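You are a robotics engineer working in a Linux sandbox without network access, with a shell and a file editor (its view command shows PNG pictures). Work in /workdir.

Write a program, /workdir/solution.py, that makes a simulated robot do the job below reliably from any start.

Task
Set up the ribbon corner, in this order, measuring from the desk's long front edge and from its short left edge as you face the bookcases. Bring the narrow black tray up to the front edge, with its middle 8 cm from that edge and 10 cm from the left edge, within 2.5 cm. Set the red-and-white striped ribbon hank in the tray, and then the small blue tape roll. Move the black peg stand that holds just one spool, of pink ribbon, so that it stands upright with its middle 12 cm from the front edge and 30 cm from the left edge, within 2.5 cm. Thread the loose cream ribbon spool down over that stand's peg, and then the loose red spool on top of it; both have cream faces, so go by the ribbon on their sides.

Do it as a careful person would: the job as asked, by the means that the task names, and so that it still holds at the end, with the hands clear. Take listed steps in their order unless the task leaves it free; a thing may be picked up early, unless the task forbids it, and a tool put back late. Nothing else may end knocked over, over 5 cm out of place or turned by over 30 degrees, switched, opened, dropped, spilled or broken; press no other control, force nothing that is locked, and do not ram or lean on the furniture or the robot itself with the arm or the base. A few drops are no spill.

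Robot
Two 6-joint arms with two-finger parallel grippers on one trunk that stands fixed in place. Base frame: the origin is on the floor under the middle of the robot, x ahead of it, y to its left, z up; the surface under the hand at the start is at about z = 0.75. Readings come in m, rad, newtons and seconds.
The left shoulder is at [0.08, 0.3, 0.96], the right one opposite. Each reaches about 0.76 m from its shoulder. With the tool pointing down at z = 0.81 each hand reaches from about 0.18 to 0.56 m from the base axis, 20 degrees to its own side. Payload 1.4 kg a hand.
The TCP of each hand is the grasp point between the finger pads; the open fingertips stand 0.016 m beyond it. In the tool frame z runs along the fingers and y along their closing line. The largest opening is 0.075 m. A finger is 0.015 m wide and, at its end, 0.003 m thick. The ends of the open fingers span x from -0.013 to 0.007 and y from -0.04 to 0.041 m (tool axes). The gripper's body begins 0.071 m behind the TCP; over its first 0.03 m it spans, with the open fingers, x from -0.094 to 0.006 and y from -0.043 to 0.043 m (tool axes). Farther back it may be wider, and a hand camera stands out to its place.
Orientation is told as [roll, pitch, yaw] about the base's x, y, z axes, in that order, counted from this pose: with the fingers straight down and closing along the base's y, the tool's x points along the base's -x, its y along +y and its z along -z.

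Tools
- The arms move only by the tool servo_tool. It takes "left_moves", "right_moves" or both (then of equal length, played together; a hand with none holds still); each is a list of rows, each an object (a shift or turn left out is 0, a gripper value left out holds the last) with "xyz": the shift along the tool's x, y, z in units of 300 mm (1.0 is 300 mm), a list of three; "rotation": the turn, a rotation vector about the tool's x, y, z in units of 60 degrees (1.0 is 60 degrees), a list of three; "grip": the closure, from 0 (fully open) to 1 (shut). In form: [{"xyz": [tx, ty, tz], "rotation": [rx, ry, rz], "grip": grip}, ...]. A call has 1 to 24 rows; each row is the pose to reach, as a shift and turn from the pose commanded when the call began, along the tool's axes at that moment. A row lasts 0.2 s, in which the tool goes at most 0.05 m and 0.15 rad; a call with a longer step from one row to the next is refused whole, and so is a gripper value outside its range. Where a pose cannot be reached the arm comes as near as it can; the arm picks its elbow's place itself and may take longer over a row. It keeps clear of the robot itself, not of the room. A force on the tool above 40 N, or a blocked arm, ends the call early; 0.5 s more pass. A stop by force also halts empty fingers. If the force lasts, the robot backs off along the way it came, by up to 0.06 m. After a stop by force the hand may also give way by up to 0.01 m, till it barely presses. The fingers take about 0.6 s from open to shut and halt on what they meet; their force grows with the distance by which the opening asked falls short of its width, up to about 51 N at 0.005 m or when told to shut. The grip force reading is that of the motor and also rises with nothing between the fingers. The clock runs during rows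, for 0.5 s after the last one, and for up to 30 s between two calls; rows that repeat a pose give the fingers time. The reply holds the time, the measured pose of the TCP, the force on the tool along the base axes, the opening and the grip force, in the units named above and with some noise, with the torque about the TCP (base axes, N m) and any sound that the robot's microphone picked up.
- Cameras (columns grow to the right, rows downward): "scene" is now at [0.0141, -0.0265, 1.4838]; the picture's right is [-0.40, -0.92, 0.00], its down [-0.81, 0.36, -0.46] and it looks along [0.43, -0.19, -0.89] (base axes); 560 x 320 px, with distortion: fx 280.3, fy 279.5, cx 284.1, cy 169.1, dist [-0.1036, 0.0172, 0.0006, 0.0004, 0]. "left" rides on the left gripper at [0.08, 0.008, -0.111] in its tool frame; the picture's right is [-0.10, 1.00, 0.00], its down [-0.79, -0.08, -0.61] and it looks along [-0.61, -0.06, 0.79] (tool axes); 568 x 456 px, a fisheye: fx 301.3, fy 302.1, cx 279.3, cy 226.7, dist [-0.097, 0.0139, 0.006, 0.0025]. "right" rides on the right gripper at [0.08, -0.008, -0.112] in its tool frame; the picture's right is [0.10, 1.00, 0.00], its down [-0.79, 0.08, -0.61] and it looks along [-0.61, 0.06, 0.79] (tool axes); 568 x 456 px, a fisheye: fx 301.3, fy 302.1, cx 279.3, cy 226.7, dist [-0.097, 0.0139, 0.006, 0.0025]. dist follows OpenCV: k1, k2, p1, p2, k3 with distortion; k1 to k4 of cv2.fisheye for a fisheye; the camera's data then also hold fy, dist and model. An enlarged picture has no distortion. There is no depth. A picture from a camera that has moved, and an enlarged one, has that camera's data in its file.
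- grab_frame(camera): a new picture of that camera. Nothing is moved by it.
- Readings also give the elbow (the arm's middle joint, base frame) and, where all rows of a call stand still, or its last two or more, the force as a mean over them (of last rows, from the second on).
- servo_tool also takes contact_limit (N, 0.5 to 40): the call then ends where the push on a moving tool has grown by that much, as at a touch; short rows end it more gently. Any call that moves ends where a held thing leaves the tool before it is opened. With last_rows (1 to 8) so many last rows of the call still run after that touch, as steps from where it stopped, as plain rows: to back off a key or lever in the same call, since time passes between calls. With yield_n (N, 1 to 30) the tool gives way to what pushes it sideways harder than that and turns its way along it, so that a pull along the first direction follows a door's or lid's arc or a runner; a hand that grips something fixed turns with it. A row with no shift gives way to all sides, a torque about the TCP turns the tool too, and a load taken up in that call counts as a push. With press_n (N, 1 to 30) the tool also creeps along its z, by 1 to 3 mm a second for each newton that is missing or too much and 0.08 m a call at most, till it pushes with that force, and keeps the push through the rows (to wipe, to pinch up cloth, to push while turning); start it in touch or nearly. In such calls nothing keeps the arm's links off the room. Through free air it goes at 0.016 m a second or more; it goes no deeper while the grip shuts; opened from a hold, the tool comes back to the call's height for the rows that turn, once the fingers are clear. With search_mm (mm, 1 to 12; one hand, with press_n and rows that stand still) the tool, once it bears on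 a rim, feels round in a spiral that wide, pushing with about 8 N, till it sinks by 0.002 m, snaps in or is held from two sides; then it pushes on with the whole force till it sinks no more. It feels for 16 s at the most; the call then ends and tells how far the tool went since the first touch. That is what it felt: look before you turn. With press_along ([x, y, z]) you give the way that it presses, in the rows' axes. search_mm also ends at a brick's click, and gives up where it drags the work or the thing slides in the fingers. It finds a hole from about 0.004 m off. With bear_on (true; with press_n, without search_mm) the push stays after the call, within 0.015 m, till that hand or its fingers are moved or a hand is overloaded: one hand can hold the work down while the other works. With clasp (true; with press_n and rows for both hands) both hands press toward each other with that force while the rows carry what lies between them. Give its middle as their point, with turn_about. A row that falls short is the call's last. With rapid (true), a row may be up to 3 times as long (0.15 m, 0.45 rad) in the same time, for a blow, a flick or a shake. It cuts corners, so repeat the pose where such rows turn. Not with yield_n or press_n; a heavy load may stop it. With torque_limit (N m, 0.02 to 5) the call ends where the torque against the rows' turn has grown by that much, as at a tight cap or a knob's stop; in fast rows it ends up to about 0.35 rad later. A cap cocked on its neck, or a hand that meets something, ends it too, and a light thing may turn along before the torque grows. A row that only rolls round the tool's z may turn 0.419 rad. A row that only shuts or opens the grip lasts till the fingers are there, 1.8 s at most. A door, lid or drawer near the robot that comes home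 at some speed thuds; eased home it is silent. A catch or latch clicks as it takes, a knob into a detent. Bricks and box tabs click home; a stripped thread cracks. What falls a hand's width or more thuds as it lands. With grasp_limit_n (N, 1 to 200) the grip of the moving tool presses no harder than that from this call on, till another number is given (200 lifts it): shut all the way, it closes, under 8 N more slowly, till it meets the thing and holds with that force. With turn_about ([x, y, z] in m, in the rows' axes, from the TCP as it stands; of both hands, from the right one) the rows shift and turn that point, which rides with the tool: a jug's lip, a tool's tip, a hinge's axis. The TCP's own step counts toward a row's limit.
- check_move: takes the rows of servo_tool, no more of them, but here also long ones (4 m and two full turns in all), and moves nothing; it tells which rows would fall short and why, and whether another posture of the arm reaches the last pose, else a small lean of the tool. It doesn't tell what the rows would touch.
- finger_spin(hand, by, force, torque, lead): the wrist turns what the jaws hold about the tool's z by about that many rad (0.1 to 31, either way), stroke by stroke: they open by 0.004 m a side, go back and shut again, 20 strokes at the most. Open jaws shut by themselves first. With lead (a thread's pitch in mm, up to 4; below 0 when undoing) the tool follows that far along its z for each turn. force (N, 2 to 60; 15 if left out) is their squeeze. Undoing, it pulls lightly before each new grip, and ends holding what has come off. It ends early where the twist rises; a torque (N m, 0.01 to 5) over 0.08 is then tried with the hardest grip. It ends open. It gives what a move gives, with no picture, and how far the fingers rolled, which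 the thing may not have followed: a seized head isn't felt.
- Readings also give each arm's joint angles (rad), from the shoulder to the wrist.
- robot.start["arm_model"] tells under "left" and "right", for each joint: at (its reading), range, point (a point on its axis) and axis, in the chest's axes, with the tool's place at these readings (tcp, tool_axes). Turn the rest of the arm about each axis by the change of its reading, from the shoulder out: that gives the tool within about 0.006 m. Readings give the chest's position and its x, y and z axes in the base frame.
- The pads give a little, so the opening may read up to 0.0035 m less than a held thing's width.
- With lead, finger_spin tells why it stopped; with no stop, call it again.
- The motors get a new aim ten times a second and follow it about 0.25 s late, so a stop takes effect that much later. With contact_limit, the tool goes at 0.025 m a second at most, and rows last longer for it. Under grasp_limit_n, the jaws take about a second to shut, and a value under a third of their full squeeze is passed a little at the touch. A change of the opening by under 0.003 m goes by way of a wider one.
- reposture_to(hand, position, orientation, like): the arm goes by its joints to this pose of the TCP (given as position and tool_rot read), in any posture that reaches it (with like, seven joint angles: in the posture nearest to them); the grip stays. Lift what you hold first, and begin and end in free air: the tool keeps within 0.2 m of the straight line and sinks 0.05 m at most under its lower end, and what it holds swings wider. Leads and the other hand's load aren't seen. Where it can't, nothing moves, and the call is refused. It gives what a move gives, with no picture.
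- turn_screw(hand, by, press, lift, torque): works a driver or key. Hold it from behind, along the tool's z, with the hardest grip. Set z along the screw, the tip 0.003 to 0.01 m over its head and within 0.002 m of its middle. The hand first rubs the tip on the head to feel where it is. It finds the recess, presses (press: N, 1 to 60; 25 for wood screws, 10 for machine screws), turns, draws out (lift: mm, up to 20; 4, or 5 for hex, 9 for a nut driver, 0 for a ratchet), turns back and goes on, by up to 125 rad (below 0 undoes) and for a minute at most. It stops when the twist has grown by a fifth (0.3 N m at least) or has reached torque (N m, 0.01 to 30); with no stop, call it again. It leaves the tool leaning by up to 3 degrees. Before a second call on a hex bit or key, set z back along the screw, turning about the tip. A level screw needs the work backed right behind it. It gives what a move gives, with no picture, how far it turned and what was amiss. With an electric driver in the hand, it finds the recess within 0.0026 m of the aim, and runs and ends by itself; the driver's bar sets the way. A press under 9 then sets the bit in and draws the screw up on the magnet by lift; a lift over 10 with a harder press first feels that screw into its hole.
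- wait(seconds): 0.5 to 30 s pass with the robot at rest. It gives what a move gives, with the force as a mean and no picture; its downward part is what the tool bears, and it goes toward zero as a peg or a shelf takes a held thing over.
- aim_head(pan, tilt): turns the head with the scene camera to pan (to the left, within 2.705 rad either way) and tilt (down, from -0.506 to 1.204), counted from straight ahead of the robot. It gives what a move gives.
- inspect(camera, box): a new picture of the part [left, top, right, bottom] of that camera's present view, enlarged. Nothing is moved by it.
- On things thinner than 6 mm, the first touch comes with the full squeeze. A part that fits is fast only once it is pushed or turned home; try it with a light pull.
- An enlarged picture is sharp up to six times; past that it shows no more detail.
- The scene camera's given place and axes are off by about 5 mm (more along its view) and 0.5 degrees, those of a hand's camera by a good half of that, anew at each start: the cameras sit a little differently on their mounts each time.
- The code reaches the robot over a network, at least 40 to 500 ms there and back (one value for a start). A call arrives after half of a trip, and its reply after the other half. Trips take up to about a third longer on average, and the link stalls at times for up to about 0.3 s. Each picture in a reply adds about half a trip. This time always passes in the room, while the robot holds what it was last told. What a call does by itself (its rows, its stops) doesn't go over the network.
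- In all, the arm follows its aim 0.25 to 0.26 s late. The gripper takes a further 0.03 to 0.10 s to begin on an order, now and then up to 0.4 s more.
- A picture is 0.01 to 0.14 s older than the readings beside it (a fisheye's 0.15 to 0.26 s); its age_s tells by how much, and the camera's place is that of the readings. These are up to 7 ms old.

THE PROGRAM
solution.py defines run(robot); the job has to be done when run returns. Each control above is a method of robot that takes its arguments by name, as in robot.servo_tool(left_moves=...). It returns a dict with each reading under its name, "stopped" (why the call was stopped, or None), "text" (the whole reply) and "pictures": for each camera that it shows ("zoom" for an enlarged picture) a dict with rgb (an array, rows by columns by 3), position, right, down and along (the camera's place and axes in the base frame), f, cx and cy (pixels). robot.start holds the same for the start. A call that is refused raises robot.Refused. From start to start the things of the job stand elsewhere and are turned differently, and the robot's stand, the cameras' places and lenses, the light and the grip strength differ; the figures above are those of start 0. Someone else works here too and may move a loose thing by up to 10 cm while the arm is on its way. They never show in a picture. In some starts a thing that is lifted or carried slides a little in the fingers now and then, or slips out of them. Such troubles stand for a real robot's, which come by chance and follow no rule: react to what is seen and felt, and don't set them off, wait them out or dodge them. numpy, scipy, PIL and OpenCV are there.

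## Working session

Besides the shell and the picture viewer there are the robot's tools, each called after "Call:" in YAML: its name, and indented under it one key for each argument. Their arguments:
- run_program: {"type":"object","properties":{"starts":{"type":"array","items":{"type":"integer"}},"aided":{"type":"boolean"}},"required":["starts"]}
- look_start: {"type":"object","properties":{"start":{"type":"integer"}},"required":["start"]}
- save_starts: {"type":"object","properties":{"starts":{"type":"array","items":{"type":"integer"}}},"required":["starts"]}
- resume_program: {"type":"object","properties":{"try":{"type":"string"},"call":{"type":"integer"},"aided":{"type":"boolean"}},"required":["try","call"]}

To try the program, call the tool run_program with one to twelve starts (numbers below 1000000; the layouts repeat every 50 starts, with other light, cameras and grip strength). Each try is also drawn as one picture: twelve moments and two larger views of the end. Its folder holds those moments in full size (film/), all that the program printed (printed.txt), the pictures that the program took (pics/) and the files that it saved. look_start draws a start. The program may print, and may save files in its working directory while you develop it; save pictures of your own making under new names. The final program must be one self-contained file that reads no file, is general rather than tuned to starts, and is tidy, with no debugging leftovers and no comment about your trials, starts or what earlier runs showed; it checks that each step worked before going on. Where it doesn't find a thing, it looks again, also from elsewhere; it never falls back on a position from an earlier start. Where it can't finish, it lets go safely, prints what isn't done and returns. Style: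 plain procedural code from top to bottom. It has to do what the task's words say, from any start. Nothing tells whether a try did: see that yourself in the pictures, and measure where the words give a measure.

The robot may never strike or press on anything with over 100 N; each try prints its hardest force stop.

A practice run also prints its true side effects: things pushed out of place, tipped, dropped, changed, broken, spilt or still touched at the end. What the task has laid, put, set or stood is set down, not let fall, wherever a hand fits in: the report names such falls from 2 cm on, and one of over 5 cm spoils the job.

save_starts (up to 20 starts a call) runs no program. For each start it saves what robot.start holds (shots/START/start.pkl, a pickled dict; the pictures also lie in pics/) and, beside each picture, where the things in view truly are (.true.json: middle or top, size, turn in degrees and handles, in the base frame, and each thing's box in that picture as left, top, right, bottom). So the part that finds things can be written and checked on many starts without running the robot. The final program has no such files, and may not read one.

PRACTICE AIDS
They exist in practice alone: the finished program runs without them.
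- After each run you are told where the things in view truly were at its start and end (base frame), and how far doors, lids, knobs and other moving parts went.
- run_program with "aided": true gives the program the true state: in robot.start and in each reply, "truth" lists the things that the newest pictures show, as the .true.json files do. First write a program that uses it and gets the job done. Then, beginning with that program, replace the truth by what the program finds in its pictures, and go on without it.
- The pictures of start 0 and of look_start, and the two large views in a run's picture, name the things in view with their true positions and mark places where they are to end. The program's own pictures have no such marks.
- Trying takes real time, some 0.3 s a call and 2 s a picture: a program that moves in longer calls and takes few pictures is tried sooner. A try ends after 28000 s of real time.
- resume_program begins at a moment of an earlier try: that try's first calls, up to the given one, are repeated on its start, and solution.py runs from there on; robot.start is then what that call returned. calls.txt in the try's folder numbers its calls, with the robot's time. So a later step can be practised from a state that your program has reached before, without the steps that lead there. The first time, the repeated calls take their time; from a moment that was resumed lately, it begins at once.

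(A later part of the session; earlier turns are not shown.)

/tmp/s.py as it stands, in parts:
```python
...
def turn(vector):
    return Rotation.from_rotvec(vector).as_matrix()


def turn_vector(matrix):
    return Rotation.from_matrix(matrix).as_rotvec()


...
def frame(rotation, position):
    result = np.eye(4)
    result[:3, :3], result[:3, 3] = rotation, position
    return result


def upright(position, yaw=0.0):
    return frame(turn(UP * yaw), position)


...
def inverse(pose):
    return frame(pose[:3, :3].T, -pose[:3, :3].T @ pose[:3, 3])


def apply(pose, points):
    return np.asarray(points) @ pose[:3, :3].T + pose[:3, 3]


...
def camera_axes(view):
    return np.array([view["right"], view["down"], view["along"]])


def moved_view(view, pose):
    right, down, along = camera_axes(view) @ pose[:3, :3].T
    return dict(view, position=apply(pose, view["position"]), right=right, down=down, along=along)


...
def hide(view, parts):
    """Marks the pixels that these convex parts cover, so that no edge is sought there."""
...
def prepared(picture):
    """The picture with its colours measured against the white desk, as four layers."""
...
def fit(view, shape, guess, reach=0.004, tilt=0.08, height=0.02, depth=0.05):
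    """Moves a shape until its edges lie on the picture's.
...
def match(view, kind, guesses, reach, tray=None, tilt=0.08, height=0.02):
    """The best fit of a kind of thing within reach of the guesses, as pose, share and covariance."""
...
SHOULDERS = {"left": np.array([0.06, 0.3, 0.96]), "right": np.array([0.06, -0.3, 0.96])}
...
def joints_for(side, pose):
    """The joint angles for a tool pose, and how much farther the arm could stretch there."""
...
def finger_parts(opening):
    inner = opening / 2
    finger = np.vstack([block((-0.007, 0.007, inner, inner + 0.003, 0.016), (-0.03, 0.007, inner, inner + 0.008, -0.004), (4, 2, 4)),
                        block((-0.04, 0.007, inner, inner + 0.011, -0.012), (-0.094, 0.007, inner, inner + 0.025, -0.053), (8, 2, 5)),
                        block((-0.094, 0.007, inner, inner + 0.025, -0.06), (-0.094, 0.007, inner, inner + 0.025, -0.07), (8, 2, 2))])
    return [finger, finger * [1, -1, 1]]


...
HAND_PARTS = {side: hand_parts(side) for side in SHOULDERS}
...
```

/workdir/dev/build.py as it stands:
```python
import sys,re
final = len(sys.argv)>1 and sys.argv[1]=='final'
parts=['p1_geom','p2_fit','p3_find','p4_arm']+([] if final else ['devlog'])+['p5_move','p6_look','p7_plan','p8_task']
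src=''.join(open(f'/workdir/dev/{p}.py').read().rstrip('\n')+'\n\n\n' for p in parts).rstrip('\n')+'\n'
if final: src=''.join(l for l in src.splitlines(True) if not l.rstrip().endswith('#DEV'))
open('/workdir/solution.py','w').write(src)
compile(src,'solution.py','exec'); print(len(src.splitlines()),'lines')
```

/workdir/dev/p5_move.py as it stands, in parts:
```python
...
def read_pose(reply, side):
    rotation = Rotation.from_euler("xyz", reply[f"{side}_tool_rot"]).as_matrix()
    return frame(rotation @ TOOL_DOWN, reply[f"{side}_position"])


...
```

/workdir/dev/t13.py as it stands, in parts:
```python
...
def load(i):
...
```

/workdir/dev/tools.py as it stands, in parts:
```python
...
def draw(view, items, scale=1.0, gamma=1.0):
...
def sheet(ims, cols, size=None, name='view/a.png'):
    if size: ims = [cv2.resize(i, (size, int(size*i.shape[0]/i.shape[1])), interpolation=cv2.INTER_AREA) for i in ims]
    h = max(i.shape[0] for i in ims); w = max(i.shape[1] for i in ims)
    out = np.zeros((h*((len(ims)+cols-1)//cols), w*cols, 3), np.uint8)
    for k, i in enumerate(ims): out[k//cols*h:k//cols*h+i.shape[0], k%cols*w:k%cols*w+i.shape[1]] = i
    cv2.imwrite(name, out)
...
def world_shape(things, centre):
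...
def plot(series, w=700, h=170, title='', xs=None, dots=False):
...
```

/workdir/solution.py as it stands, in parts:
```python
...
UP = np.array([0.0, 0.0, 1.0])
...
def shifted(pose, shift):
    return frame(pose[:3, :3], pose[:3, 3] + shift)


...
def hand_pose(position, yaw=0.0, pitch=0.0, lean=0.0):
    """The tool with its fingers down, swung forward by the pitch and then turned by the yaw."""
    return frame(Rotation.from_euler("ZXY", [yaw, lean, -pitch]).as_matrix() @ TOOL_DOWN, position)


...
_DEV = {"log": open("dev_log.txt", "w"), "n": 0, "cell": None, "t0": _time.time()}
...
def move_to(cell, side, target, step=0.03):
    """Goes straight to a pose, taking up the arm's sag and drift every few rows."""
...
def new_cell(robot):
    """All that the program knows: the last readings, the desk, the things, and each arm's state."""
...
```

View /workdir/view/a.png

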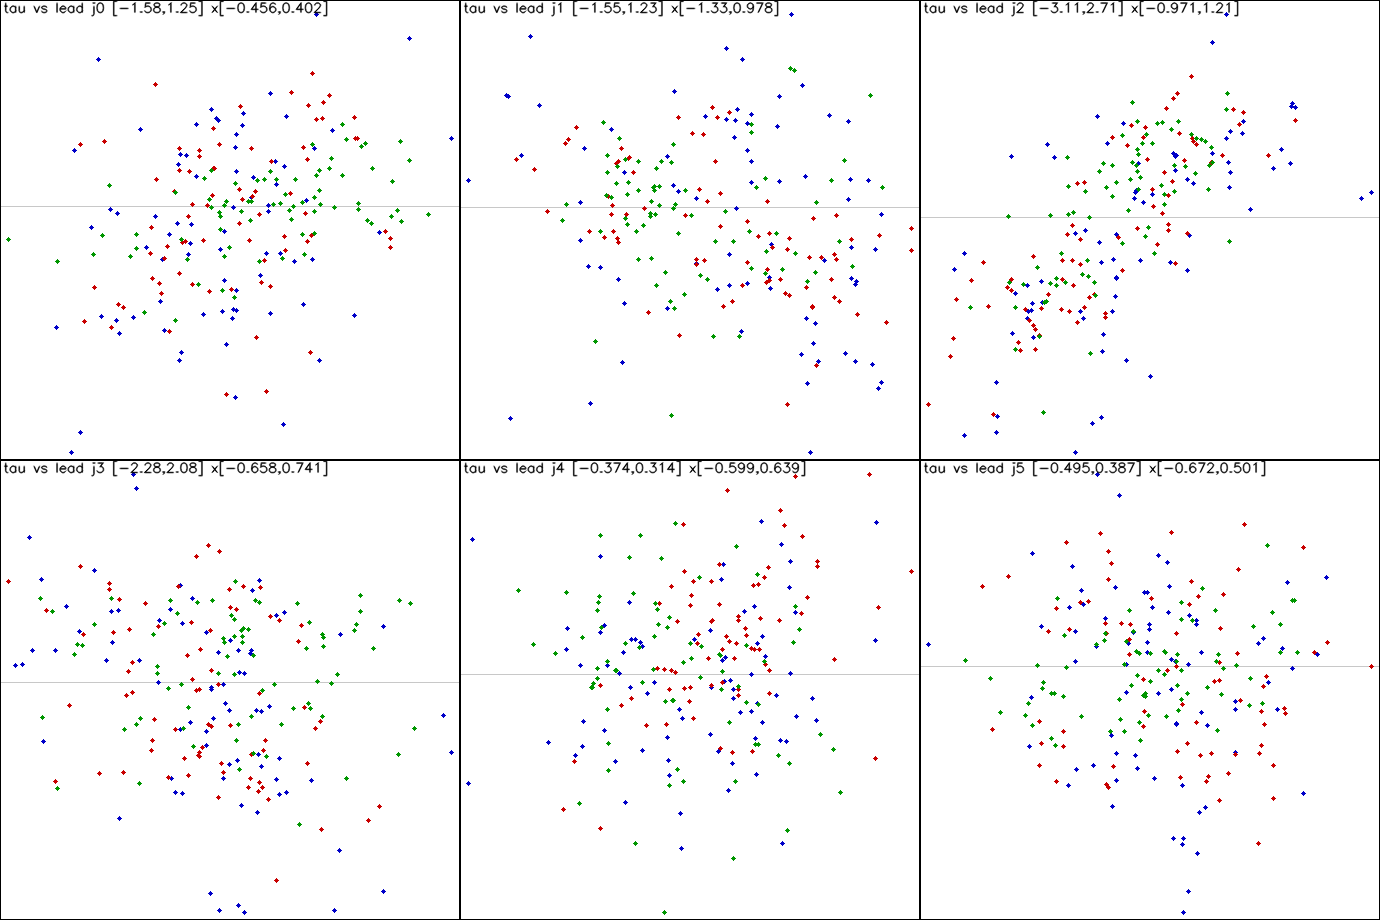

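```bash
cd /workdir; cat > dev/t16.py <<'E'
exec(''.join(open(f'/workdir/dev/{p}.py').read() for p in ['p1_geom','p2_fit','p3_find','p4_arm']))
exec(open('/workdir/dev/p5_move.py').read()); exec(open('/workdir/dev/tools.py').read())
start,log=pickle.load(open(sys.argv[1],'rb'))
C={s:read_pose(start,s) for s in SHOULDERS}
rec=[]
for side,rows,rep in log:
    r=rows[-1]; step=frame(turn(np.array(r.get('rotation',[0,0,0]))*np.pi/3),np.array(r.get('xyz',[0,0,0]))*0.3)
    C[side]=C[side]@step
    R=read_pose(rep,side)
    qc=joints_for(side,C[side])[0]; q=joints_for(side,R)[0]
    rec.append(dict(side=side,n=len(rows),qc=qc,q=q,F=np.array(rep[side+'_wrist_force']),M=np.array(rep[side+'_wrist_torque']),C=C[side],R=R,ja=np.array(rep[side+'_joint angles'])))
for i in range(8,40):
    a,b=rec[i-1],rec[i]
    print(b['n'],'dqc',np.round(np.degrees(b['qc']-a['qc']),2),'dq',np.round(np.degrees(b['q']-a['q']),2),'dja',np.round(np.degrees(b['ja']-a['ja'])[[0,1,3,4,5,6]],2))
for lo,hi in ((8,80),(88,160),(168,240)):
    G=[r for r in rec[lo:hi] if r['n']<=2]
    L=np.array([np.r_[(r['C']-r['R'])[:3,3]*1e3,np.degrees(turn_vector(r['C'][:3,:3]@r['R'][:3,:3].T)),1] for r in G])
    W=np.array([np.r_[r['F'],r['M']] for r in G])
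    K=np.linalg.lstsq(L,W,rcond=None)[0]; print(np.round(K.T,2),'\nres',(W-L@K).std(0),'of',W.std(0))
E
python3 dev/t16.py runs/010_start0/log.pkl
```

```text
1 dqc [-0.04 -0.09  0.37 -0.35 -0.05  0.07] dq [-0.01  0.09 -0.14  0.05 -0.    0.01] dja [ 0.    0.    0.   -0.11  0.    0.  ]
2 dqc [ 0.39 -0.32  0.77 -0.82  0.03 -0.81] dq [ 0.15 -0.14  0.56 -1.02 -0.04 -0.59] dja [ 0.23  0.    0.29 -0.8   0.    0.52]
2 dqc [0. 0. 0. 0. 0. 0.] dq [ 0.    0.01  0.01 -0.02  0.    0.  ] dja [0. 0. 0. 0. 0. 0.]
1 dqc [-0.08  1.51 -1.98  0.82 -0.06  0.35] dq [-0.07  0.75 -0.85  0.41  0.02  0.05] dja [-0.11  0.74 -0.69  0.34  0.    0.  ]
2 dqc [ 0.32  0.37 -0.58  0.32 -0.01 -0.07] dq [ 0.17  0.56 -0.75  0.18  0.01 -0.05] dja [ 0.23  0.57 -0.8   0.17  0.    0.  ]
1 dqc [ 0.02 -1.36  2.6  -0.95  0.21  0.61] dq [ 0.04 -0.03  1.93 -0.65  0.01  0.32] dja [ 0.   -0.11  2.12 -0.69  0.   -0.29]
2 dqc [-0.45  0.43 -1.95  2.28 -0.61  0.37] dq [-0.24 -0.04 -1.78  2.12  0.    0.75] dja [-0.23  0.   -1.89  2.18  0.   -0.69]
1 dqc [ 0.91 -0.53  1.12 -2.09  0.51 -1.67] dq [ 0.41 -0.04  0.37 -1.59  0.01 -1.08] dja [ 0.4   0.    0.29 -1.49  0.    1.09]
2 dqc [ 0.13 -0.75  2.   -1.57 -0.08 -0.39] dq [ 0.45 -0.42  2.23 -1.62 -0.05 -0.97] dja [ 0.4  -0.4   2.29 -1.78  0.    0.92]
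1 dqc [ 0.77 -0.84  0.06  0.36 -0.37 -0.19] dq [ 0.71 -0.89  0.14  0.24 -0.09 -0.06] dja [ 0.69 -0.97  0.29  0.17  0.11  0.06]
2 dqc [-0.13  0.97 -0.29 -0.55  0.92  0.21] dq [-0.11  0.11  0.25 -0.84  0.51 -0.03] dja [-0.06  0.11  0.23 -0.8  -0.52  0.  ]
1 dqc [-0.41  0.21 -0.47  0.62 -0.19  0.43] dq [-0.14 -0.03 -0.05  0.58 -0.09  0.39] dja [-0.11  0.    0.    0.52  0.11 -0.4 ]
2 dqc [-0.93  0.01  0.71  0.1  -0.42  1.54] dq [-0.83 -0.02  0.12  0.09  0.06  1.39] dja [-0.92  0.    0.    0.17  0.   -1.38]
2 dqc [0. 0. 0. 0. 0. 0.] dq [-0.01 -0.02  0.04 -0.02 -0.    0.01] dja [0. 0. 0. 0. 0. 0.]
1 dqc [-0.43 -0.3   0.75 -0.82  0.19  0.25] dq [-0.48 -0.06  0.11 -0.15 -0.08  0.49] dja [-0.4   0.    0.11 -0.06  0.   -0.52]
2 dqc [ 0.11  0.2  -0.72  0.63 -0.18 -0.41] dq [-0.03 -0.04  0.14 -0.08 -0.07 -0.4 ] dja [-0.11 -0.11  0.06 -0.11  0.11  0.4 ]
1 dqc [ 0.4   0.87 -1.64  0.91 -0.04 -0.1 ] dq [ 0.2   0.25 -1.15  0.52  0.01 -0.14] dja [ 0.23  0.29 -1.2   0.52  0.    0.11]
2 dqc [-0.1  -0.15 -0.15  0.33 -0.06  0.01] dq [ 0.07  0.13 -0.66  0.77 -0.08 -0.05] dja [ 0.11  0.11 -0.57  0.8   0.11  0.11]
1 dqc [-0.01  0.06 -0.1   0.06  0.05 -0.19] dq [ 0.01  0.08 -0.15  0.1  -0.01  0.11] dja [ 0.    0.    0.    0.    0.   -0.11]
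2 dqc [ 0.1  -1.2   2.49 -1.22  0.06 -0.23] dq [ 0.04 -0.21  2.19 -1.04 -0.02 -0.1 ] dja [ 0.   -0.11  1.89 -0.92  0.    0.11]
1 dqc [-0.16 -0.82 -0.66  1.32 -0.38 -0.42] dq [-0.02 -0.23 -0.42  1.3  -0.2  -0.61] dja [ 0.   -0.29 -0.17  1.2   0.17  0.57]
2 dqc [-0.06  0.47 -0.64  0.17  0.07  0.24] dq [-0.08 -0.12 -0.51  0.01  0.02  0.  ] dja [-0.11  0.   -0.74  0.17  0.    0.  ]
1 dqc [-0.13  0.06 -0.38  0.43 -0.02  0.27] dq [-0.13  0.07 -0.45  0.58 -0.    0.07] dja [-0.11  0.   -0.29  0.4   0.   -0.11]
2 dqc [ 0.07  0.53 -0.68  0.11 -0.03 -0.15] dq [-0.   -0.02 -0.68  0.02  0.04 -0.03] dja [ 0.11  0.   -0.8   0.11  0.    0.11]
2 dqc [0. 0. 0. 0. 0. 0.] dq [0. 0. 0. 0. 0. 0.] dja [0. 0. 0. 0. 0. 0.]
1 dqc [ 0.28  0.24  0.13 -0.31  0.19 -0.18] dq [ 0.15 -0.02  0.04 -0.33 -0.02 -0.01] dja [ 0.11  0.    0.   -0.29  0.    0.  ]
2 dqc [-0.25  0.49 -1.13  0.65 -0.02  0.38] dq [-0.13  0.08 -0.52  0.5  -0.02  0.03] dja [-0.23  0.11 -0.4   0.4   0.   -0.11]
1 dqc [-0.31 -0.18  1.27 -1.    0.65  0.14] dq [-0.13  0.16 -0.1  -0.4   0.36  0.19] dja [ 0.    0.    0.11 -0.52 -0.29 -0.06]
2 dqc [-0.01 -0.08 -0.04  0.17 -0.18  0.07] dq [-0.08 -0.03  0.17 -0.12 -0.01  0.08] dja [-0.11  0.    0.    0.11  0.   -0.11]
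1 dqc [-0.23  0.17 -0.4   0.36 -0.33  0.41] dq [-0.2   0.04 -0.11  0.19 -0.1   0.82] dja [-0.29  0.    0.    0.    0.   -0.8 ]
2 dqc [-0.38  1.56 -1.68  0.01  0.07  0.9 ] dq [-0.29  1.51 -1.25  0.1  -0.    0.77] dja [-0.17  1.49 -1.2   0.11  0.   -0.69]
1 dqc [ 0.64 -0.53  1.57 -1.35  0.19 -0.82] dq [ 0.34 -0.07  0.7  -0.95  0.05 -0.69] dja [ 0.29  0.    0.52 -0.8   0.    0.46]
[[-3.29 -0.22  1.37 -1.46 -0.04 -4.82 -1.1 ]
 [ 0.52 -0.16 -0.27  0.48 -0.5   0.99  0.24]
 [-0.22  0.04 -0.1   0.27 -0.02 -0.64 -0.12]
 [-0.   -0.01  0.   -0.1  -0.01 -0.03 -0.01]
 [-0.02 -0.    0.    0.01 -0.01 -0.01 -0.  ]
 [ 0.    0.01 -0.   -0.04 -0.01 -0.07 -0.  ]] 
res [2.8739 0.5792 0.5938 0.0288 0.0275 0.0284] of [4.5339 0.871  0.8168 0.0422 0.0332 0.0334]
[[-2.29 -0.16 -0.52  1.39 -5.65 -4.4   0.24]
 [-0.39 -0.23 -0.05  0.17 -1.19 -1.1  -0.04]
 [-0.88 -0.09 -0.38  0.23 -1.96 -1.36  0.07]
 [ 0.   -0.    0.01 -0.08  0.02  0.01 -0.  ]
 [-0.01 -0.   -0.01  0.01 -0.08  0.    0.  ]
 [-0.01  0.01 -0.   -0.01 -0.   -0.04 -0.  ]] 
res [1.5672 0.5815 0.7136 0.0274 0.0307 0.0288] of [3.4948 0.9501 1.2616 0.0316 0.0349 0.0324]
[[-1.48  0.24  0.27 -1.88 -2.98 -0.17  0.52]
 [ 0.6  -0.79 -0.11  1.91  2.5   1.4   0.12]
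 [ 0.02 -0.01 -0.45  0.22 -0.3  -0.24 -0.06]
 [-0.    0.   -0.01 -0.06 -0.06  0.01 -0.  ]
 [-0.01 -0.01 -0.01  0.02 -0.09 -0.05  0.01]
 [ 0.    0.02 -0.01 -0.05 -0.06 -0.09 -0.02]] 
res [1.1348 0.951  0.6303 0.0254 0.0305 0.0297] of [1.9918 1.4791 1.076  0.0296 0.0366 0.0373]
```

```bash
cd /workdir; cat dev/exp3.py | head -60; python3 - <<'E'
import json
d=json.load(open('shots/0/pics/000_scene.true.json')) if __import__('os').path.exists('shots/0/pics/000_scene.true.json') else None
print(d)
E
ls shots/0 shots/0/pics; ls runs/009_start0 | head -20; grep -v "snap\|tilt \[" runs/009_start0/dev_log.txt | head -70
```

```text
import pickle
def read_pose(reply, side):
    return frame(Rotation.from_euler("xyz", reply[f"{side}_tool_rot"]).as_matrix() @ TOOL_DOWN, reply[f"{side}_position"])
def row(a,b):
    step=inverse(a)@b
    return {"xyz": (step[:3, 3] / 0.3).tolist(), "rotation": (turn_vector(step[:3, :3]) / (np.pi / 3)).tolist()}
def run(robot):
    rng=np.random.default_rng(0); log=[]; r=robot.start
    def go(side,T,step=0.04):
        nonlocal r
        A=read_pose(r,side)
        r=robot.servo_tool(**{side+'_moves':[row(A,p) for p in poses_between(A,T,step,0.12)]})
        B=read_pose(r,side)
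        print(side,np.round(1e3*(B[:3,3]-T[:3,3]),1),np.round(np.degrees(turn_vector(B[:3,:3]@T[:3,:3].T)),1),r['stopped'])
    go('left',hand_pose([0.33,0.43,0.92])); go('right',hand_pose([0.33,-0.43,0.92]))
    for T in [hand_pose([0.4,0.1,0.95]),hand_pose([0.65,0.2,0.86],0,0.8),hand_pose([0.35,0.2,0.86],0,0.8),hand_pose([0.45,0.2,0.86],-1.5,0),hand_pose([0.33,0.43,0.92])]:
        go('left',T)
    r=robot.aim_head(pan=0,tilt=1.0)
    pics=[robot.grab_frame(camera='scene')['pictures']['scene']]
    for side in ('right','left'):
        A=read_pose(r,side); s=1 if side=='right' else -1
        n=0
        while n<(260 if side=='right' else 60):
            x=rng.uniform(0.2,0.42) if n%4 else rng.uniform(0.5,0.72)
            T=hand_pose([x,s*rng.uniform(-0.35,0.15),rng.choice([0.77,0.8,0.88,0.93])],rng.uniform(-2,2),rng.uniform(-0.4,0.9))
            room=as_read(side,np.zeros(9),T)[1]
            if room<0 or (n%4==0 and room>0.02): continue
            n+=1
            c=robot.check_move(**{side+'_moves':[row(A,T)]})
            log.append((side,T,room,c['text']))
    pickle.dump((log,pics),open('log.pkl','wb'))
{'time_s': 0.0, 'things': [{'name': 'ribbon tray', 'centre': [0.437, 0.101, 0.758], 'size': [0.056, 0.135, 0.017], 'yaw': 0.0, 'tilt': 0, 'foot_top_z': [0.75, 0.767], 'box': [161, 163, 210, 195]}, {'name': 'white packing desk', 'centre': [0.755, -0.95, 0.375], 'size': [2.3, 0.95, 0.75], 'yaw': -90.0, 'tilt': 0, 'foot_top_z': [0.0, 0.75], 'box': [121, -11, 588, 256]}, {'name': 'striped ribbon hank', 'centre': [0.577, 0.169, 0.757], 'size': [0.047, 0.027, 0.015], 'yaw': 132.0, 'tilt': 0, 'foot_top_z': [0.75, 0.765], 'box': [146, 142, 162, 157]}, {'name': 'ribbon tray', 'top': [0.437, 0.101, 0.754], 'size': [0.05, 0.129], 'yaw': 0.0}, {'name': 'washi tape roll',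 'centre': [0.48, -0.032, 0.758], 'size': [0.035, 0.035, 0.016], 'yaw': 129.0, 'tilt': 0, 'foot_top_z': [0.75, 0.766], 'box': [219, 146, 231, 158]}, {'name': 'tall ribbon stand', 'centre': [0.563, -0.115, 0.82], 'size': [0.068, 0.068, 0.14], 'yaw': -112.0, 'tilt': 0, 'foot_top_z': [0.75, 0.89], 'box': [231, 93, 253, 133]}, {'name': 'ribbon spool', 'centre': [0.507, -0.239, 0.762], 'size': [0.068, 0.068, 0.023], 'yaw': -133.0, 'tilt': 0, 'foot_top_z': [0.75, 0.773], 'box': [273, 113, 295, 134]}, {'name': 'ribbon spool', 'centre': [0.401, -0.202, 0.762], 'size': [0.068, 0.068, 0.023], 'yaw': 84.0, 'tilt': 0, 'foot_top_z': [0.75, 0.773], 'box': [275, 142, 298, 165]}, {'name': 'sheet of tissue paper', 'centre': [0.405, -0.44, 0.75], 'corners': [[0.505, -0.565, 0.75], [0.505, -0.315, 0.75], [0.305, -0.315, 0.75], [0.305, -0.565, 0.75]], 'top_z': 0.75, 'own_corners': [[0.305, -0.315, 0.75], [0.305, -0.565, 0.75], [0.505, -0.565, 0.75], [0.505, -0.315, 0.75]], 'lies_open': 1.0, 'box': [309, 96, 386, 168]}, {'name': 'ribbon spool', 'centre': [0.563, -0.115, 0.77], 'size': [0.068, 0.068, 0.023], 'yaw': -112.0, 'tilt': 0, 'foot_top_z': [0.758, 0.781], 'box': [230, 110, 253, 132]}, {'name': 'flat yellow parcel', 'centre': [0.703, -0.478, 0.757], 'size': [0.218, 0.182, 0.008], 'yaw': -32.0, 'tilt': 0, 'foot_top_z': [0.753, 0.761], 'box': [295, 52, 349, 89]}, {'name': 'flat pink parcel', 'centre': [0.708, -0.484, 0.764], 'size': [0.223, 0.169, 0.006], 'yaw': -31.0, 'tilt': 0, 'foot_top_z': [0.761, 0.767], 'box': [298, 51, 348, 86]}, {'name': 'bubble wrap sheet', 'centre': [0.699, -0.495, 0.752], 'size': [0.37, 0.319, 0.003], 'yaw': -90.0, 'tilt': 0, 'foot_top_z': [0.75, 0.753], 'box': [281, 48, 364, 95]}, {'name': 'small filled mailer', 'centre': [0.748, -0.477, 0.833], 'size': [0.148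, 0.276, 0.132], 'yaw': -90.0, 'tilt': 0, 'foot_top_z': [0.767, 0.9], 'box': [289, 7, 349, 77]}, {'name': 'crumpled filled mailer', 'centre': [0.826, -0.288, 0.85], 'size': [0.103, 0.271, 0.201], 'yaw': -90.0, 'tilt': 0, 'foot_top_z': [0.75, 0.951], 'box': [245, -5, 279, 82]}]}
shots/0:
pics
start.pkl

shots/0/pics:
000_left.json
000_left.png
000_left.true.json
000_right.json
000_right.png
000_right.true.json
000_scene.json
000_scene.png
000_scene.true.json
calls.txt
dev_log.txt
film
film.png
pics
printed.txt
snap_001.jpg
snap_002.jpg
snap_003.jpg
snap_004.jpg
snap_005.jpg
snap_006.jpg
snap_007.jpg
snap_008.jpg
snap_009.jpg
snap_010.jpg
snap_011.jpg
snap_012.jpg
snap_013.jpg
snap_014.jpg
   8.7 desk raw [0.2929 0.1997] -0.004 closer (array([0.2918, 0.1995]), np.float64(-0.009))
   8.7   redness 0.7939291000366211
   8.7   redness -0.02124626561999321
   8.7   redness 0.0093766450881958
   8.7   = tray [0.4484 0.0997 0.7582] yaw -0.8 rel [ 0.1575 -0.0984]
   8.7   = stand [ 0.5721 -0.1181  0.75  ] yaw 0.0 rel [ 0.2831 -0.3151]
   8.7   = roll [ 0.4899 -0.034   0.7579] yaw 0.0 rel [ 0.2001 -0.2317]
   8.7   = hank [0.5904 0.1654 0.7575] yaw 130.3 rel [ 0.2989 -0.0315]
   8.7   = red spool [ 0.4076 -0.2028  0.7615] yaw 0.0 rel [ 0.1193 -0.4012]
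   8.7   = cream spool [ 0.5139 -0.2414  0.7615] yaw 0.0 rel [ 0.226  -0.4389]
   8.7 STEP tray
   8.7  plan tray: cost 0.00 left pick [ 0.448  0.1    0.769 -1.586 -0.     0.   ] place [ 0.371  0.099  0.769 -1.58  -0.     0.   ] width 0.0557
   8.7  travel left to [ 0.448  0.1    0.822 -1.586 -0.     0.   ] z=0.923 stops=2 cost=0.35
  21.8   look left: ['tray', 'hank'] errors [ 1.1  0.  -0.7  0.9 -0.  -0.1] [ 6.1 -1.6  0.2]
  24.2   look left: ['tray', 'hank'] errors [ 1.3  0.1 -0.7  1.2 -0.1 -0.2] [ 7.7 -1.3  0.2]
  27.3   settle left n=1 miss=[-0.2 -0.8 -0. ] twist=0.3
  28.8   settle left n=1 miss=[-0.7  0.7 -1.7] twist=0.2
  30.1   settle left n=1 miss=[ 0.1  0.8 -1.4] twist=0.4
  30.1   look left: ['tray', 'hank'] errors [ 1.3  0.1 -0.8  1.3 -0.1 -0.2] [ 8.3 -1.4  0.2]
  30.1   at grip: seen=True miss [-0.2  0.4 -1.2]
  33.0   shut: 0.0556 force 30.7
  34.7    in hand tray: [ 0.2 -0.9  0.1] rot [-0.  -0.1  0. ] at [ 0.9 -0.9 12. ]
  34.7   look left: ['tray', 'hank'] errors [ 1.3  0.2 -0.7  1.4 -0.2 -0.3] [ 8.2 -1.7  0.2]
  34.7  travel left to [ 0.372  0.098  0.79  -1.576 -0.003  0.007] z=0.790 stops=2 cost=0.09
  40.0    in hand tray: [ 0.  -0.1  0.1] rot [ 0. -0.  0.] at [ 0.9 -0.9 12.1]
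  40.0   look left: ['tray', 'stand', 'hank'] errors [ 1.1  0.  -0.1  1.3  0.2  0.3] [11.  -0.   0.2]
  43.5   settle left n=2 miss=[0.6 0.1 0.9] twist=0.3
  43.5    in hand tray: [ 0.   0.  -0.1] rot [ 0.1  0.  -0. ] at [ 1.  -0.9 12.1]
  43.5   look left: ['tray', 'stand'] errors [ 1.1 -0.  -0.2  1.2  0.3  0.3] [10.9 -0.4  0.2]
  45.4   settle left n=1 miss=[ 0.9 -0.1 -1. ] twist=0.3
  49.7  travel left to [ 0.33  0.43  0.92 -0.   -0.    0.  ] z=0.920 stops=2 cost=0.33
  56.8   = tray [0.37   0.0991 0.7582] yaw -0.7 rel [ 0.0791 -0.0996]
  56.8   = stand [ 0.5721 -0.1181  0.75  ] yaw 0.0 rel [ 0.2831 -0.3151]
  56.8   = roll [ 0.4899 -0.034   0.7579] yaw 0.0 rel [ 0.2001 -0.2317]
  56.8   = hank [0.5904 0.1653 0.7575] yaw 130.2 rel [ 0.2989 -0.0315]
  56.8   = red spool [ 0.4076 -0.2028  0.7615] yaw 0.0 rel [ 0.1193 -0.4012]
  56.8   = cream spool [ 0.5138 -0.2413  0.7615] yaw 0.0 rel [ 0.2259 -0.4388]
  56.8 STEP hank
  56.8  plan hank: cost 0.32 left pick [ 0.589  0.166  0.77  -0.869  0.489  0.   ] place [ 0.368  0.056  0.774 -0.013  0.489  0.   ] width 0.027
  56.8  travel left to [ 0.589  0.166  0.822 -0.869  0.489  0.   ] z=0.921 stops=2 cost=0.37
  64.3   look left: ['hank'] errors [ 0.5 -0.3 -0.   1.3  0.2  0.8] [12.9  0.5  0.1]
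  66.6   look left: ['hank'] errors [ 0.4 -0.3  0.1  1.2  0.2  0.8] [12.8  0.   0.1]
  71.8   settle left n=2 miss=[-0.2  0.3 -0.3] twist=0.2
  74.6   settle left n=2 miss=[-1.  -0.3  0.7] twist=0.2
  77.2   settle left n=2 miss=[-0.2 -0.3 -0.4] twist=0.3
  77.2   look left: ['stand', 'hank'] errors [ 0.4 -0.5  0.3  1.3  0.3  0.6] [12.8 -0.7  0.2]
  77.2   at grip: seen=True miss [ 0.8 -1.3 -1. ]
  80.3   shut: 0.0245 force 29.3
  82.0    in hand hank: [ 0.8 -1.9  0.2] rot [ 1.2 -0.4  1.2] at [ 4.7 -1.9 13.8]
  82.0   look left: ['hank', 'stand'] errors [ 0.4 -0.5  0.3  1.3  0.3  0.6] [12.8 -0.7  0.2]
  82.0  travel left to [0.367 0.057 0.806 0.02  0.481 0.015] z=0.806 stops=2 cost=0.26
  90.1    in hand hank: [ 1.1  0.6 -1.7] rot [-1.   0.4 -0.9] at [ 5.8 -1.3 12.1]
  90.1   look left: ['hank', 'tray', 'stand', 'red spool'] errors [ 0.3 -0.4  0.4  1.3  0.4  0.6] [11.4 -1.6  0.2]
  90.1   over compartment: [-7.1  0.6 30.1]
  96.3   settle left n=4 miss=[-0.1  0.1  0.8] twist=0.2
  96.3    in hand hank: [ 0.  -0.4  0.1] rot [1.  0.  0.9] at [ 5.8 -1.7 12.2]
  96.3   look left: ['hank', 'tray', 'red spool'] errors [ 0.3 -0.4  0.3  1.5  0.1  0.7] [12.  -1.4  0.3]
  96.3   over compartment: [ 0.8 -0.  14.5]
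  99.6   settle left n=2 miss=[ 1.2 -0.8  0.7] twist=0.4
 100.9   settle left n=1 miss=[ 1.1 -0.4  0.3] twist=0.6
 100.9    in hand hank: [ 1.   1.3 -1.7] rot [ 6.3  0.3 17.2] at [ 6.8 -0.4 10.5]
 100.9   look left: ['hank', 'tray', 'red spool'] errors [ 0.5 -0.4  0.3  1.5 -0.   0.8] [12.6 -1.6  0.3]
 100.9   over compartment: [-1.   2.4  3. ]
 106.3   look left: ['tray', 'hank', 'red spool'] errors [ 0.5 -0.3  0.3  1.3 -0.2  0.9] [12.8 -4.   0.4]
 106.3  travel left to [ 0.33  0.43  0.92 -0.   -0.    0.  ] z=0.920 stops=2 cost=0.38
 113.5   = tray [0.3692 0.1032 0.7582] yaw -1.1 rel [ 0.0783 -0.0956]
 113.5   = stand [ 0.5721 -0.1181  0.75  ] yaw 0.0 rel [ 0.2831 -0.3151]
 113.5   = roll [ 0.4898 -0.034   0.7579] yaw 0.0 rel [ 0.2001 -0.2317]
 113.5   = hank [0.3689 0.06   0.7615] yaw -179.7 rel [ 0.0783 -0.1388]
 113.5   = red spool [ 0.4076 -0.2028  0.7615] yaw 0.0 rel [ 0.1194 -0.4012]
```

```bash
cd /workdir; cat > dev/exp5.py <<'E'
import pickle
def run(robot):
    rng=np.random.default_rng(1); log=[]; cell=new_cell(robot); _DEV['cell']=cell
    real=robot.servo_tool
    def spy(cell,side,rows,**o):
        cell["reply"]=real(**{side+'_moves':rows},**o); log.append([side,rows,{k:v for k,v in cell['reply'].items() if k!='pictures'},None])
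    globals()['send']=spy
    side,T='left',hand_pose([0.44,0.08,0.81],-0.3,0.15)
    move_to(cell,side,shifted(T,UP*0.04)); move_to(cell,side,T)
    P=np.zeros(6)
    for k in range(70):
        s=rng.choice([0.3,0.5,1,2])
        d=rng.normal(size=6)*s*np.array([1e-3]*3+[0.001]*3)-0.15*P; P=P+d
        if k%12==11: d=d*0
        spy(cell,side,[{'xyz':list(d[:3]/0.3),'rotation':list(d[3:]*3/np.pi)}]*2)
        g=robot.grab_frame(camera=side); log[-1][3]=g
    pickle.dump(({k:v for k,v in robot.start.items()},log),open('log.pkl','wb'))
E
python3 dev/build.py; cat dev/exp5.py >> solution.py
```

```text
1488 lines
```

Call:
run_program:
  starts: [0]

```text
start 0: the program ran to its end; ended at 137 s after 142 calls; force stops 0; side effects: none; picture: runs/011_start0/film.png
truly, at the start (base frame, m): ribbon tray middle [0.437, 0.101, 0.758], turned 0.0 degrees; white packing desk middle [0.755, -0.95, 0.375], turned -90.0 degrees; striped ribbon hank middle [0.577, 0.169, 0.757], turned 132.0 degrees; ribbon tray top [0.437, 0.101, 0.754], turned 0.0 degrees; washi tape roll middle [0.48, -0.032, 0.758], turned 129.0 degrees; tall ribbon stand middle [0.563, -0.115, 0.82], turned -112.0 degrees; ribbon spool middle [0.507, -0.239, 0.762], turned -133.0 degrees; ribbon spool middle [0.401, -0.202, 0.762], turned 84.0 degrees; sheet of tissue paper middle [0.405, -0.44, 0.75], its own corners [[0.305, -0.315, 0.75], [0.305, -0.565, 0.75], [0.505, -0.565, 0.75], [0.505, -0.315, 0.75]], 100% lying open; ribbon spool middle [0.563, -0.115, 0.77], turned -112.0 degrees; flat yellow parcel middle [0.703, -0.478, 0.757], turned -32.0 degrees; flat pink parcel middle [0.708, -0.484, 0.764], turned -31.0 degrees; bubble wrap sheet middle [0.699, -0.495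, 0.752], turned -90.0 degrees; small filled mailer middle [0.748, -0.477, 0.833], turned -90.0 degrees; crumpled filled mailer middle [0.826, -0.288, 0.85], turned -90.0 degrees
truly, at the end (base frame, m): ribbon tray middle [0.437, 0.101, 0.758], turned 0.0 degrees; white packing desk middle [0.755, -0.95, 0.375], turned -90.0 degrees; striped ribbon hank middle [0.577, 0.169, 0.757], turned 132.0 degrees; ribbon tray top [0.437, 0.101, 0.754], turned 0.0 degrees; washi tape roll middle [0.48, -0.032, 0.758], turned 129.0 degrees; tall ribbon stand middle [0.563, -0.115, 0.82], turned -112.0 degrees; ribbon spool middle [0.507, -0.239, 0.762], turned -133.0 degrees; ribbon spool middle [0.401, -0.202, 0.762], turned 84.0 degrees; sheet of tissue paper middle [0.405, -0.44, 0.75], its own corners [[0.305, -0.315, 0.75], [0.305, -0.565, 0.75], [0.505, -0.565, 0.75], [0.505, -0.315, 0.75]], 100% lying open; ribbon spool middle [0.563, -0.115, 0.77], turned -112.0 degrees; flat yellow parcel middle [0.703, -0.478, 0.757], turned -32.0 degrees; flat pink parcel middle [0.708, -0.484, 0.764], turned -31.0 degrees; bubble wrap sheet middle [0.699, -0.495, 0.752], turned -90.0 degrees; small filled mailer middle [0.748, -0.477, 0.833], turned -90.0 degrees; crumpled filled mailer middle [0.826, -0.288, 0.85], turned -90.0 degrees
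```

```bash
cd /workdir; cat > dev/t17.py <<'E'
exec(''.join(open(f'/workdir/dev/{p}.py').read() for p in ['p1_geom','p2_fit','p3_find','p4_arm']))
exec(open('/workdir/dev/p5_move.py').read()); exec(open('/workdir/dev/tools.py').read())
start,log=pickle.load(open('runs/011_start0/log.pkl','rb'))
things=json.load(open('shots/0/pics/000_scene.true.json'))['things']
side='left'; lens=moved_view(start['pictures'][side],inverse(read_pose(start,side)))
centre=np.array([0.437,0.101,0.758]); shape,items=world_shape(things,centre)
C=read_pose(start,side); out=[]; guess=None; ims=[]
for s,rows,rep,g in log:
    r=rows[-1]; C=C@frame(turn(np.array(r['rotation'])*np.pi/3),np.array(r['xyz'])*0.3)
    if g is None: continue
    view=prepared(g['pictures'][side]); R=read_pose(rep,side); R2=read_pose(g,side) if side+'_position' in g else R
    Rc=frame(camera_axes(view).T, view["position"]) @ inverse(frame(camera_axes(lens).T, lens["position"]))
    hide(view,[apply(Rc,p) for p in finger_parts(0.075)+HAND_PARTS[side][:2]])
    if guess is None:
        p=match(view,'tray',[upright(centre)],0.03)[0]; guess=p
    for k in range(2): guess,share,cov=fit(view,shape,guess,0.003,0.2,0.05)
    true=upright(centre)@inverse(guess)@Rc
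    out.append(dict(C=C,R=R,R2=R2,Rc=Rc,true=true,ja=np.array(rep[side+'_joint angles']),share=share,F=rep[side+'_wrist_force'],M=rep[side+'_wrist_torque']))
    if len(ims)<1: ims.append(draw(view,[(shape,guess)],1.5))
sheet(ims,1); pickle.dump(out,open('/tmp/t17.pkl','wb'))
def d(a,b): return np.r_[(a-b)[:3,3]*1e3,np.degrees(turn_vector(a[:3,:3]@b[:3,:3].T))]
for a,b in zip(out[:40],out[1:41]): print(f"{b['share']:.2f}",'dC',np.round(d(b['C'],a['C'])[:3],1),'dR',np.round(d(b['R'],a['R'])[:3],1),'dRc',np.round(d(b['Rc'],a['Rc'])[:3],1),'dT',np.round(d(b['true'],a['true'])[:3],1))
for k in ('C','R','R2','Rc'): print(k,np.std([d(o['true'],o[k]) for o in out],0),np.mean([d(o['true'],o[k]) for o in out],0))
E
python3 dev/t17.py
```

```text
0.86 dC [-0.3  0.5 -0.5] dR [-1.   0.2 -1.1] dRc [-1.   0.5 -1.3] dT [-0.9  0.4 -1.2]
0.86 dC [ 0.4  0.1 -0. ] dR [ 0.2  0.8 -0.1] dRc [ 0.1  0.6 -0.1] dT [-0.1  0.1 -0.1]
0.84 dC [ 0.2 -0.8 -2.6] dR [ 0.  -0.1 -2. ] dRc [-0.3 -0.5 -1.7] dT [ 0.  -0.  -1.5]
0.85 dC [0.3 0.  0.3] dR [-0.3 -0.5  0. ] dRc [-0.  0. -0.] dT [-0.1 -0.  -0.1]
0.85 dC [-1.7  1.2 -0.6] dR [-1.5  0.8 -2.4] dRc [-1.3  0.6 -2.4] dT [-1.5  0.8 -2.8]
0.85 dC [ 0.7 -0.7  0.5] dR [ 0.   0.2 -0.2] dRc [ 0.1  0.1 -0.1] dT [-0.  0. -0.]
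0.84 dC [ 0.  -0.6 -0.3] dR [-0.2 -0.4  0. ] dRc [-0.2 -0.4  0. ] dT [-0.  -0.1 -0. ]
0.84 dC [0.7 0.7 1.5] dR [0.2 0.2 0.1] dRc [0.2 0.3 0. ] dT [ 0.1 -0.  -0. ]
0.85 dC [ 0.7 -0.2 -0.3] dR [ 1.  -0.2  0.5] dRc [ 0.4 -0.2  0.4] dT [ 0.7 -0.4  0.6]
0.85 dC [-0.2  0.3  1. ] dR [0.  0.2 0.1] dRc [0.1 0.3 0.1] dT [-0.  0.  0.]
0.87 dC [0. 0. 0.] dR [0.1 0.  0. ] dRc [ 0.  -0.1  0. ] dT [ 0.1 -0.1  0.1]
0.86 dC [ 0.2  0.2 -0. ] dR [ 0.1 -0.1  0. ] dRc [ 0.1 -0.   0. ] dT [ 0. -0.  0.]
0.86 dC [-1.8 -1.  -0.2] dR [-0.3 -0.6  0.1] dRc [-0.3 -0.7  0.1] dT [ 0.  -0.1  0. ]
0.84 dC [ 0.3 -0.3 -1. ] dR [ 0.1  0.2 -0.1] dRc [ 0.1  0.3 -0.1] dT [-0.  -0.  -0.1]
0.84 dC [0.8 0.  0.6] dR [-0.3 -0.1  0.3] dRc [-0.2 -0.1  0.3] dT [-0.2  0.1  0.3]
0.85 dC [-0.4 -0.3  0.8] dR [-0.5  0.   0. ] dRc [-0.1 -0.1  0.2] dT [-0.4  0.2  0.1]
0.86 dC [ 0.  -0.  -0.4] dR [ 0.  -0.1  0.1] dRc [ 0. -0.  0.] dT [ 0.1 -0.1  0. ]
0.84 dC [ 0.7  0.2 -0.6] dR [ 0.3  0.3 -0.1] dRc [0.2 0.3 0. ] dT [ 0. -0.  0.]
0.84 dC [-3.  -0.1  1. ] dR [-0.7 -0.5  0. ] dRc [-1.7  0.  -0.8] dT [-1.3  0.6 -0.9]
0.85 dC [-0.8 -0.4 -0.7] dR [-1.5  0.1 -1.2] dRc [-0.6 -0.2 -0.6] dT [-0.5 -0.1 -0.4]
0.82 dC [ 1.2 -0.1  1.4] dR [0.  0.1 0.1] dRc [-0.   0.1  0.1] dT [-0.1 -0.1 -0. ]
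0.83 dC [-1.  -0.3  0.2] dR [-0.1  0.   0. ] dRc [0. 0. 0.] dT [ 0. -0.  0.]
0.84 dC [0. 0. 0.] dR [0. 0. 0.] dRc [-0. -0.  0.] dT [-0. -0. -0.]
0.86 dC [ 0.3 -0.4 -0.3] dR [-0.2 -0.4  0. ] dRc [-0.1 -0.5 -0. ] dT [-0.1 -0.2  0. ]
0.85 dC [ 0.7  1.7 -1.6] dR [ 0.6  0.5 -0.2] dRc [ 0.6  0.5 -0.2] dT [ 0.2 -0.2 -0.1]
0.86 dC [0.6 0.2 0.1] dR [0.  0.1 0. ] dRc [-0.   0.1 -0. ] dT [-0.  0. -0.]
0.83 dC [ 0.6 -1.3 -0.5] dR [ 0.1 -0.9  0.2] dRc [ 0.4 -0.3  0.4] dT [ 0.5 -0.4  0.3]
0.92 dC [-5.   3.6  1.5] dR [-5.7  4.3 -5.7] dRc [-5.8  3.6 -6.2] dT [-6.4  3.5 -6.2]
0.90 dC [ 0.9 -0.6 -0.8] dR [-0.2 -0.3  0. ] dRc [-0.2 -0.3  0. ] dT [-0.  -0.   0.1]
0.89 dC [ 0.4 -0.  -0.4] dR [0.3 0.3 0. ] dRc [0.3 0.4 0. ] dT [ 0.1 -0.   0.1]
0.90 dC [ 1.1 -0.2  0.3] dR [0.1 0.  0.1] dRc [ 0.  -0.1  0.1] dT [ 0.1 -0.   0.1]
0.88 dC [ 0.8 -0.   0.3] dR [ 1.6 -0.6  0.9] dRc [ 1.3 -0.4  1.3] dT [ 1.5 -0.8  1.2]
0.83 dC [ 1.5 -1.   0.3] dR [ 2.8 -2.4  3.1] dRc [ 3.2 -2.   3.2] dT [ 3.3 -1.7  3.2]
0.85 dC [ 0.5 -0.3  0.6] dR [0.8 0.  0.7] dRc [ 0.5 -0.2  0.6] dT [ 0.6 -0.4  0.7]
0.84 dC [0. 0. 0.] dR [0.1 0.  0. ] dRc [ 0.1 -0.1  0. ] dT [ 0.1 -0.   0.1]
0.85 dC [-0.2 -0.5 -0.5] dR [-0.1 -0.5  0.1] dRc [-0.2 -0.5  0. ] dT [ 0.1 -0.1 -0. ]
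0.84 dC [0.1 0.6 3.2] dR [-0.5  1.3  1.2] dRc [-0.5  1.2  1. ] dT [-0.9  0.5  0.8]
0.83 dC [ 0.3  0.2 -0.3] dR [ 0.1 -0.1  0. ] dRc [ 0.1 -0.1  0. ] dT [ 0.1 -0.1  0.1]
0.86 dC [-0.2  0.  -0.3] dR [0.1 0.  0.1] dRc [ 0. -0.  0.] dT [ 0.2 -0.   0.1]
0.84 dC [-1.2 -1.4  0.5] dR [-0.4 -1.2 -0.2] dRc [-0.4 -1.   0.5] dT [ 0.1 -0.   0.1]
C [1.6073 0.8058 2.7979 0.2624 0.3578 0.1225] [-2.5452  5.3347  3.4232  0.4084  1.7706  1.858 ]
R [0.2671 0.4563 0.1965 0.0502 0.0496 0.0604] [-1.7635  5.8626  2.6341  0.7306  1.5928  1.9539]
R2 [0.2671 0.4563 0.1965 0.0502 0.0496 0.0604] [-1.7635  5.8626  2.6341  0.7306  1.5928  1.9539]
Rc [0.2653 0.4426 0.1161 0.0228 0.0343 0.052 ] [-1.8802  6.0243  2.9066  0.7055  1.5874  1.9667]
```

View /workdir/view/a.png

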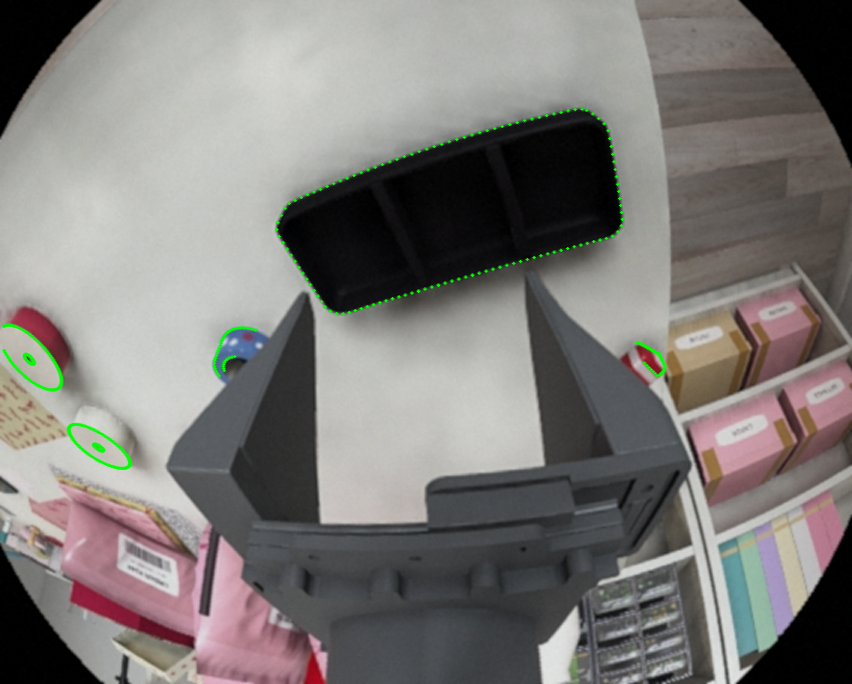

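```bash
cd /workdir; cat > dev/t18.py <<'E'
exec(''.join(open(f'/workdir/dev/{p}.py').read() for p in ['p1_geom','p2_fit','p3_find','p4_arm']))
exec(open('/workdir/dev/p5_move.py').read()); exec(open('/workdir/dev/tools.py').read())
def load(path):
    start,log=pickle.load(open(path,'rb'))
    C={s:read_pose(start,s) for s in SHOULDERS}; rec=[]
    for side,rows,rep,*_ in log:
        r=rows[-1]; C[side]=C[side]@frame(turn(np.array(r.get('rotation',[0,0,0]))*np.pi/3),np.array(r.get('xyz',[0,0,0]))*0.3)
        R=read_pose(rep,side)
        rec.append(dict(side=side,n=len(rows),qc=joints_for(side,C[side])[0],q=joints_for(side,R)[0],ja=np.array(rep[side+'_joint angles'])[[0,1,3,4,5,6]]*[1,1,1,1,-1,-1]))
    return rec
recs=[load(p) for p in ('runs/010_start0/log.pkl','runs/010_start3/log.pkl','runs/011_start0/log.pkl')]
ims=[]
for j in range(6):
    X=[];Y=[]
    for rec in recs:
        pairs=[(a,b) for a,b in zip(rec,rec[1:]) if a['side']==b['side']]
        X.append([np.clip(np.degrees(b['ja'][j]-a['ja'][j]),-3,3) for a,b in pairs]); Y.append([np.degrees(b['qc'][j]-b['q'][j]) for a,b in pairs])
    ims.append(plot(Y,xs=X,dots=True,title=f'lead after vs dq j{j}',w=460,h=460))
sheet(ims,3)
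E
python3 dev/t18.py
```

```text
(no output)
```

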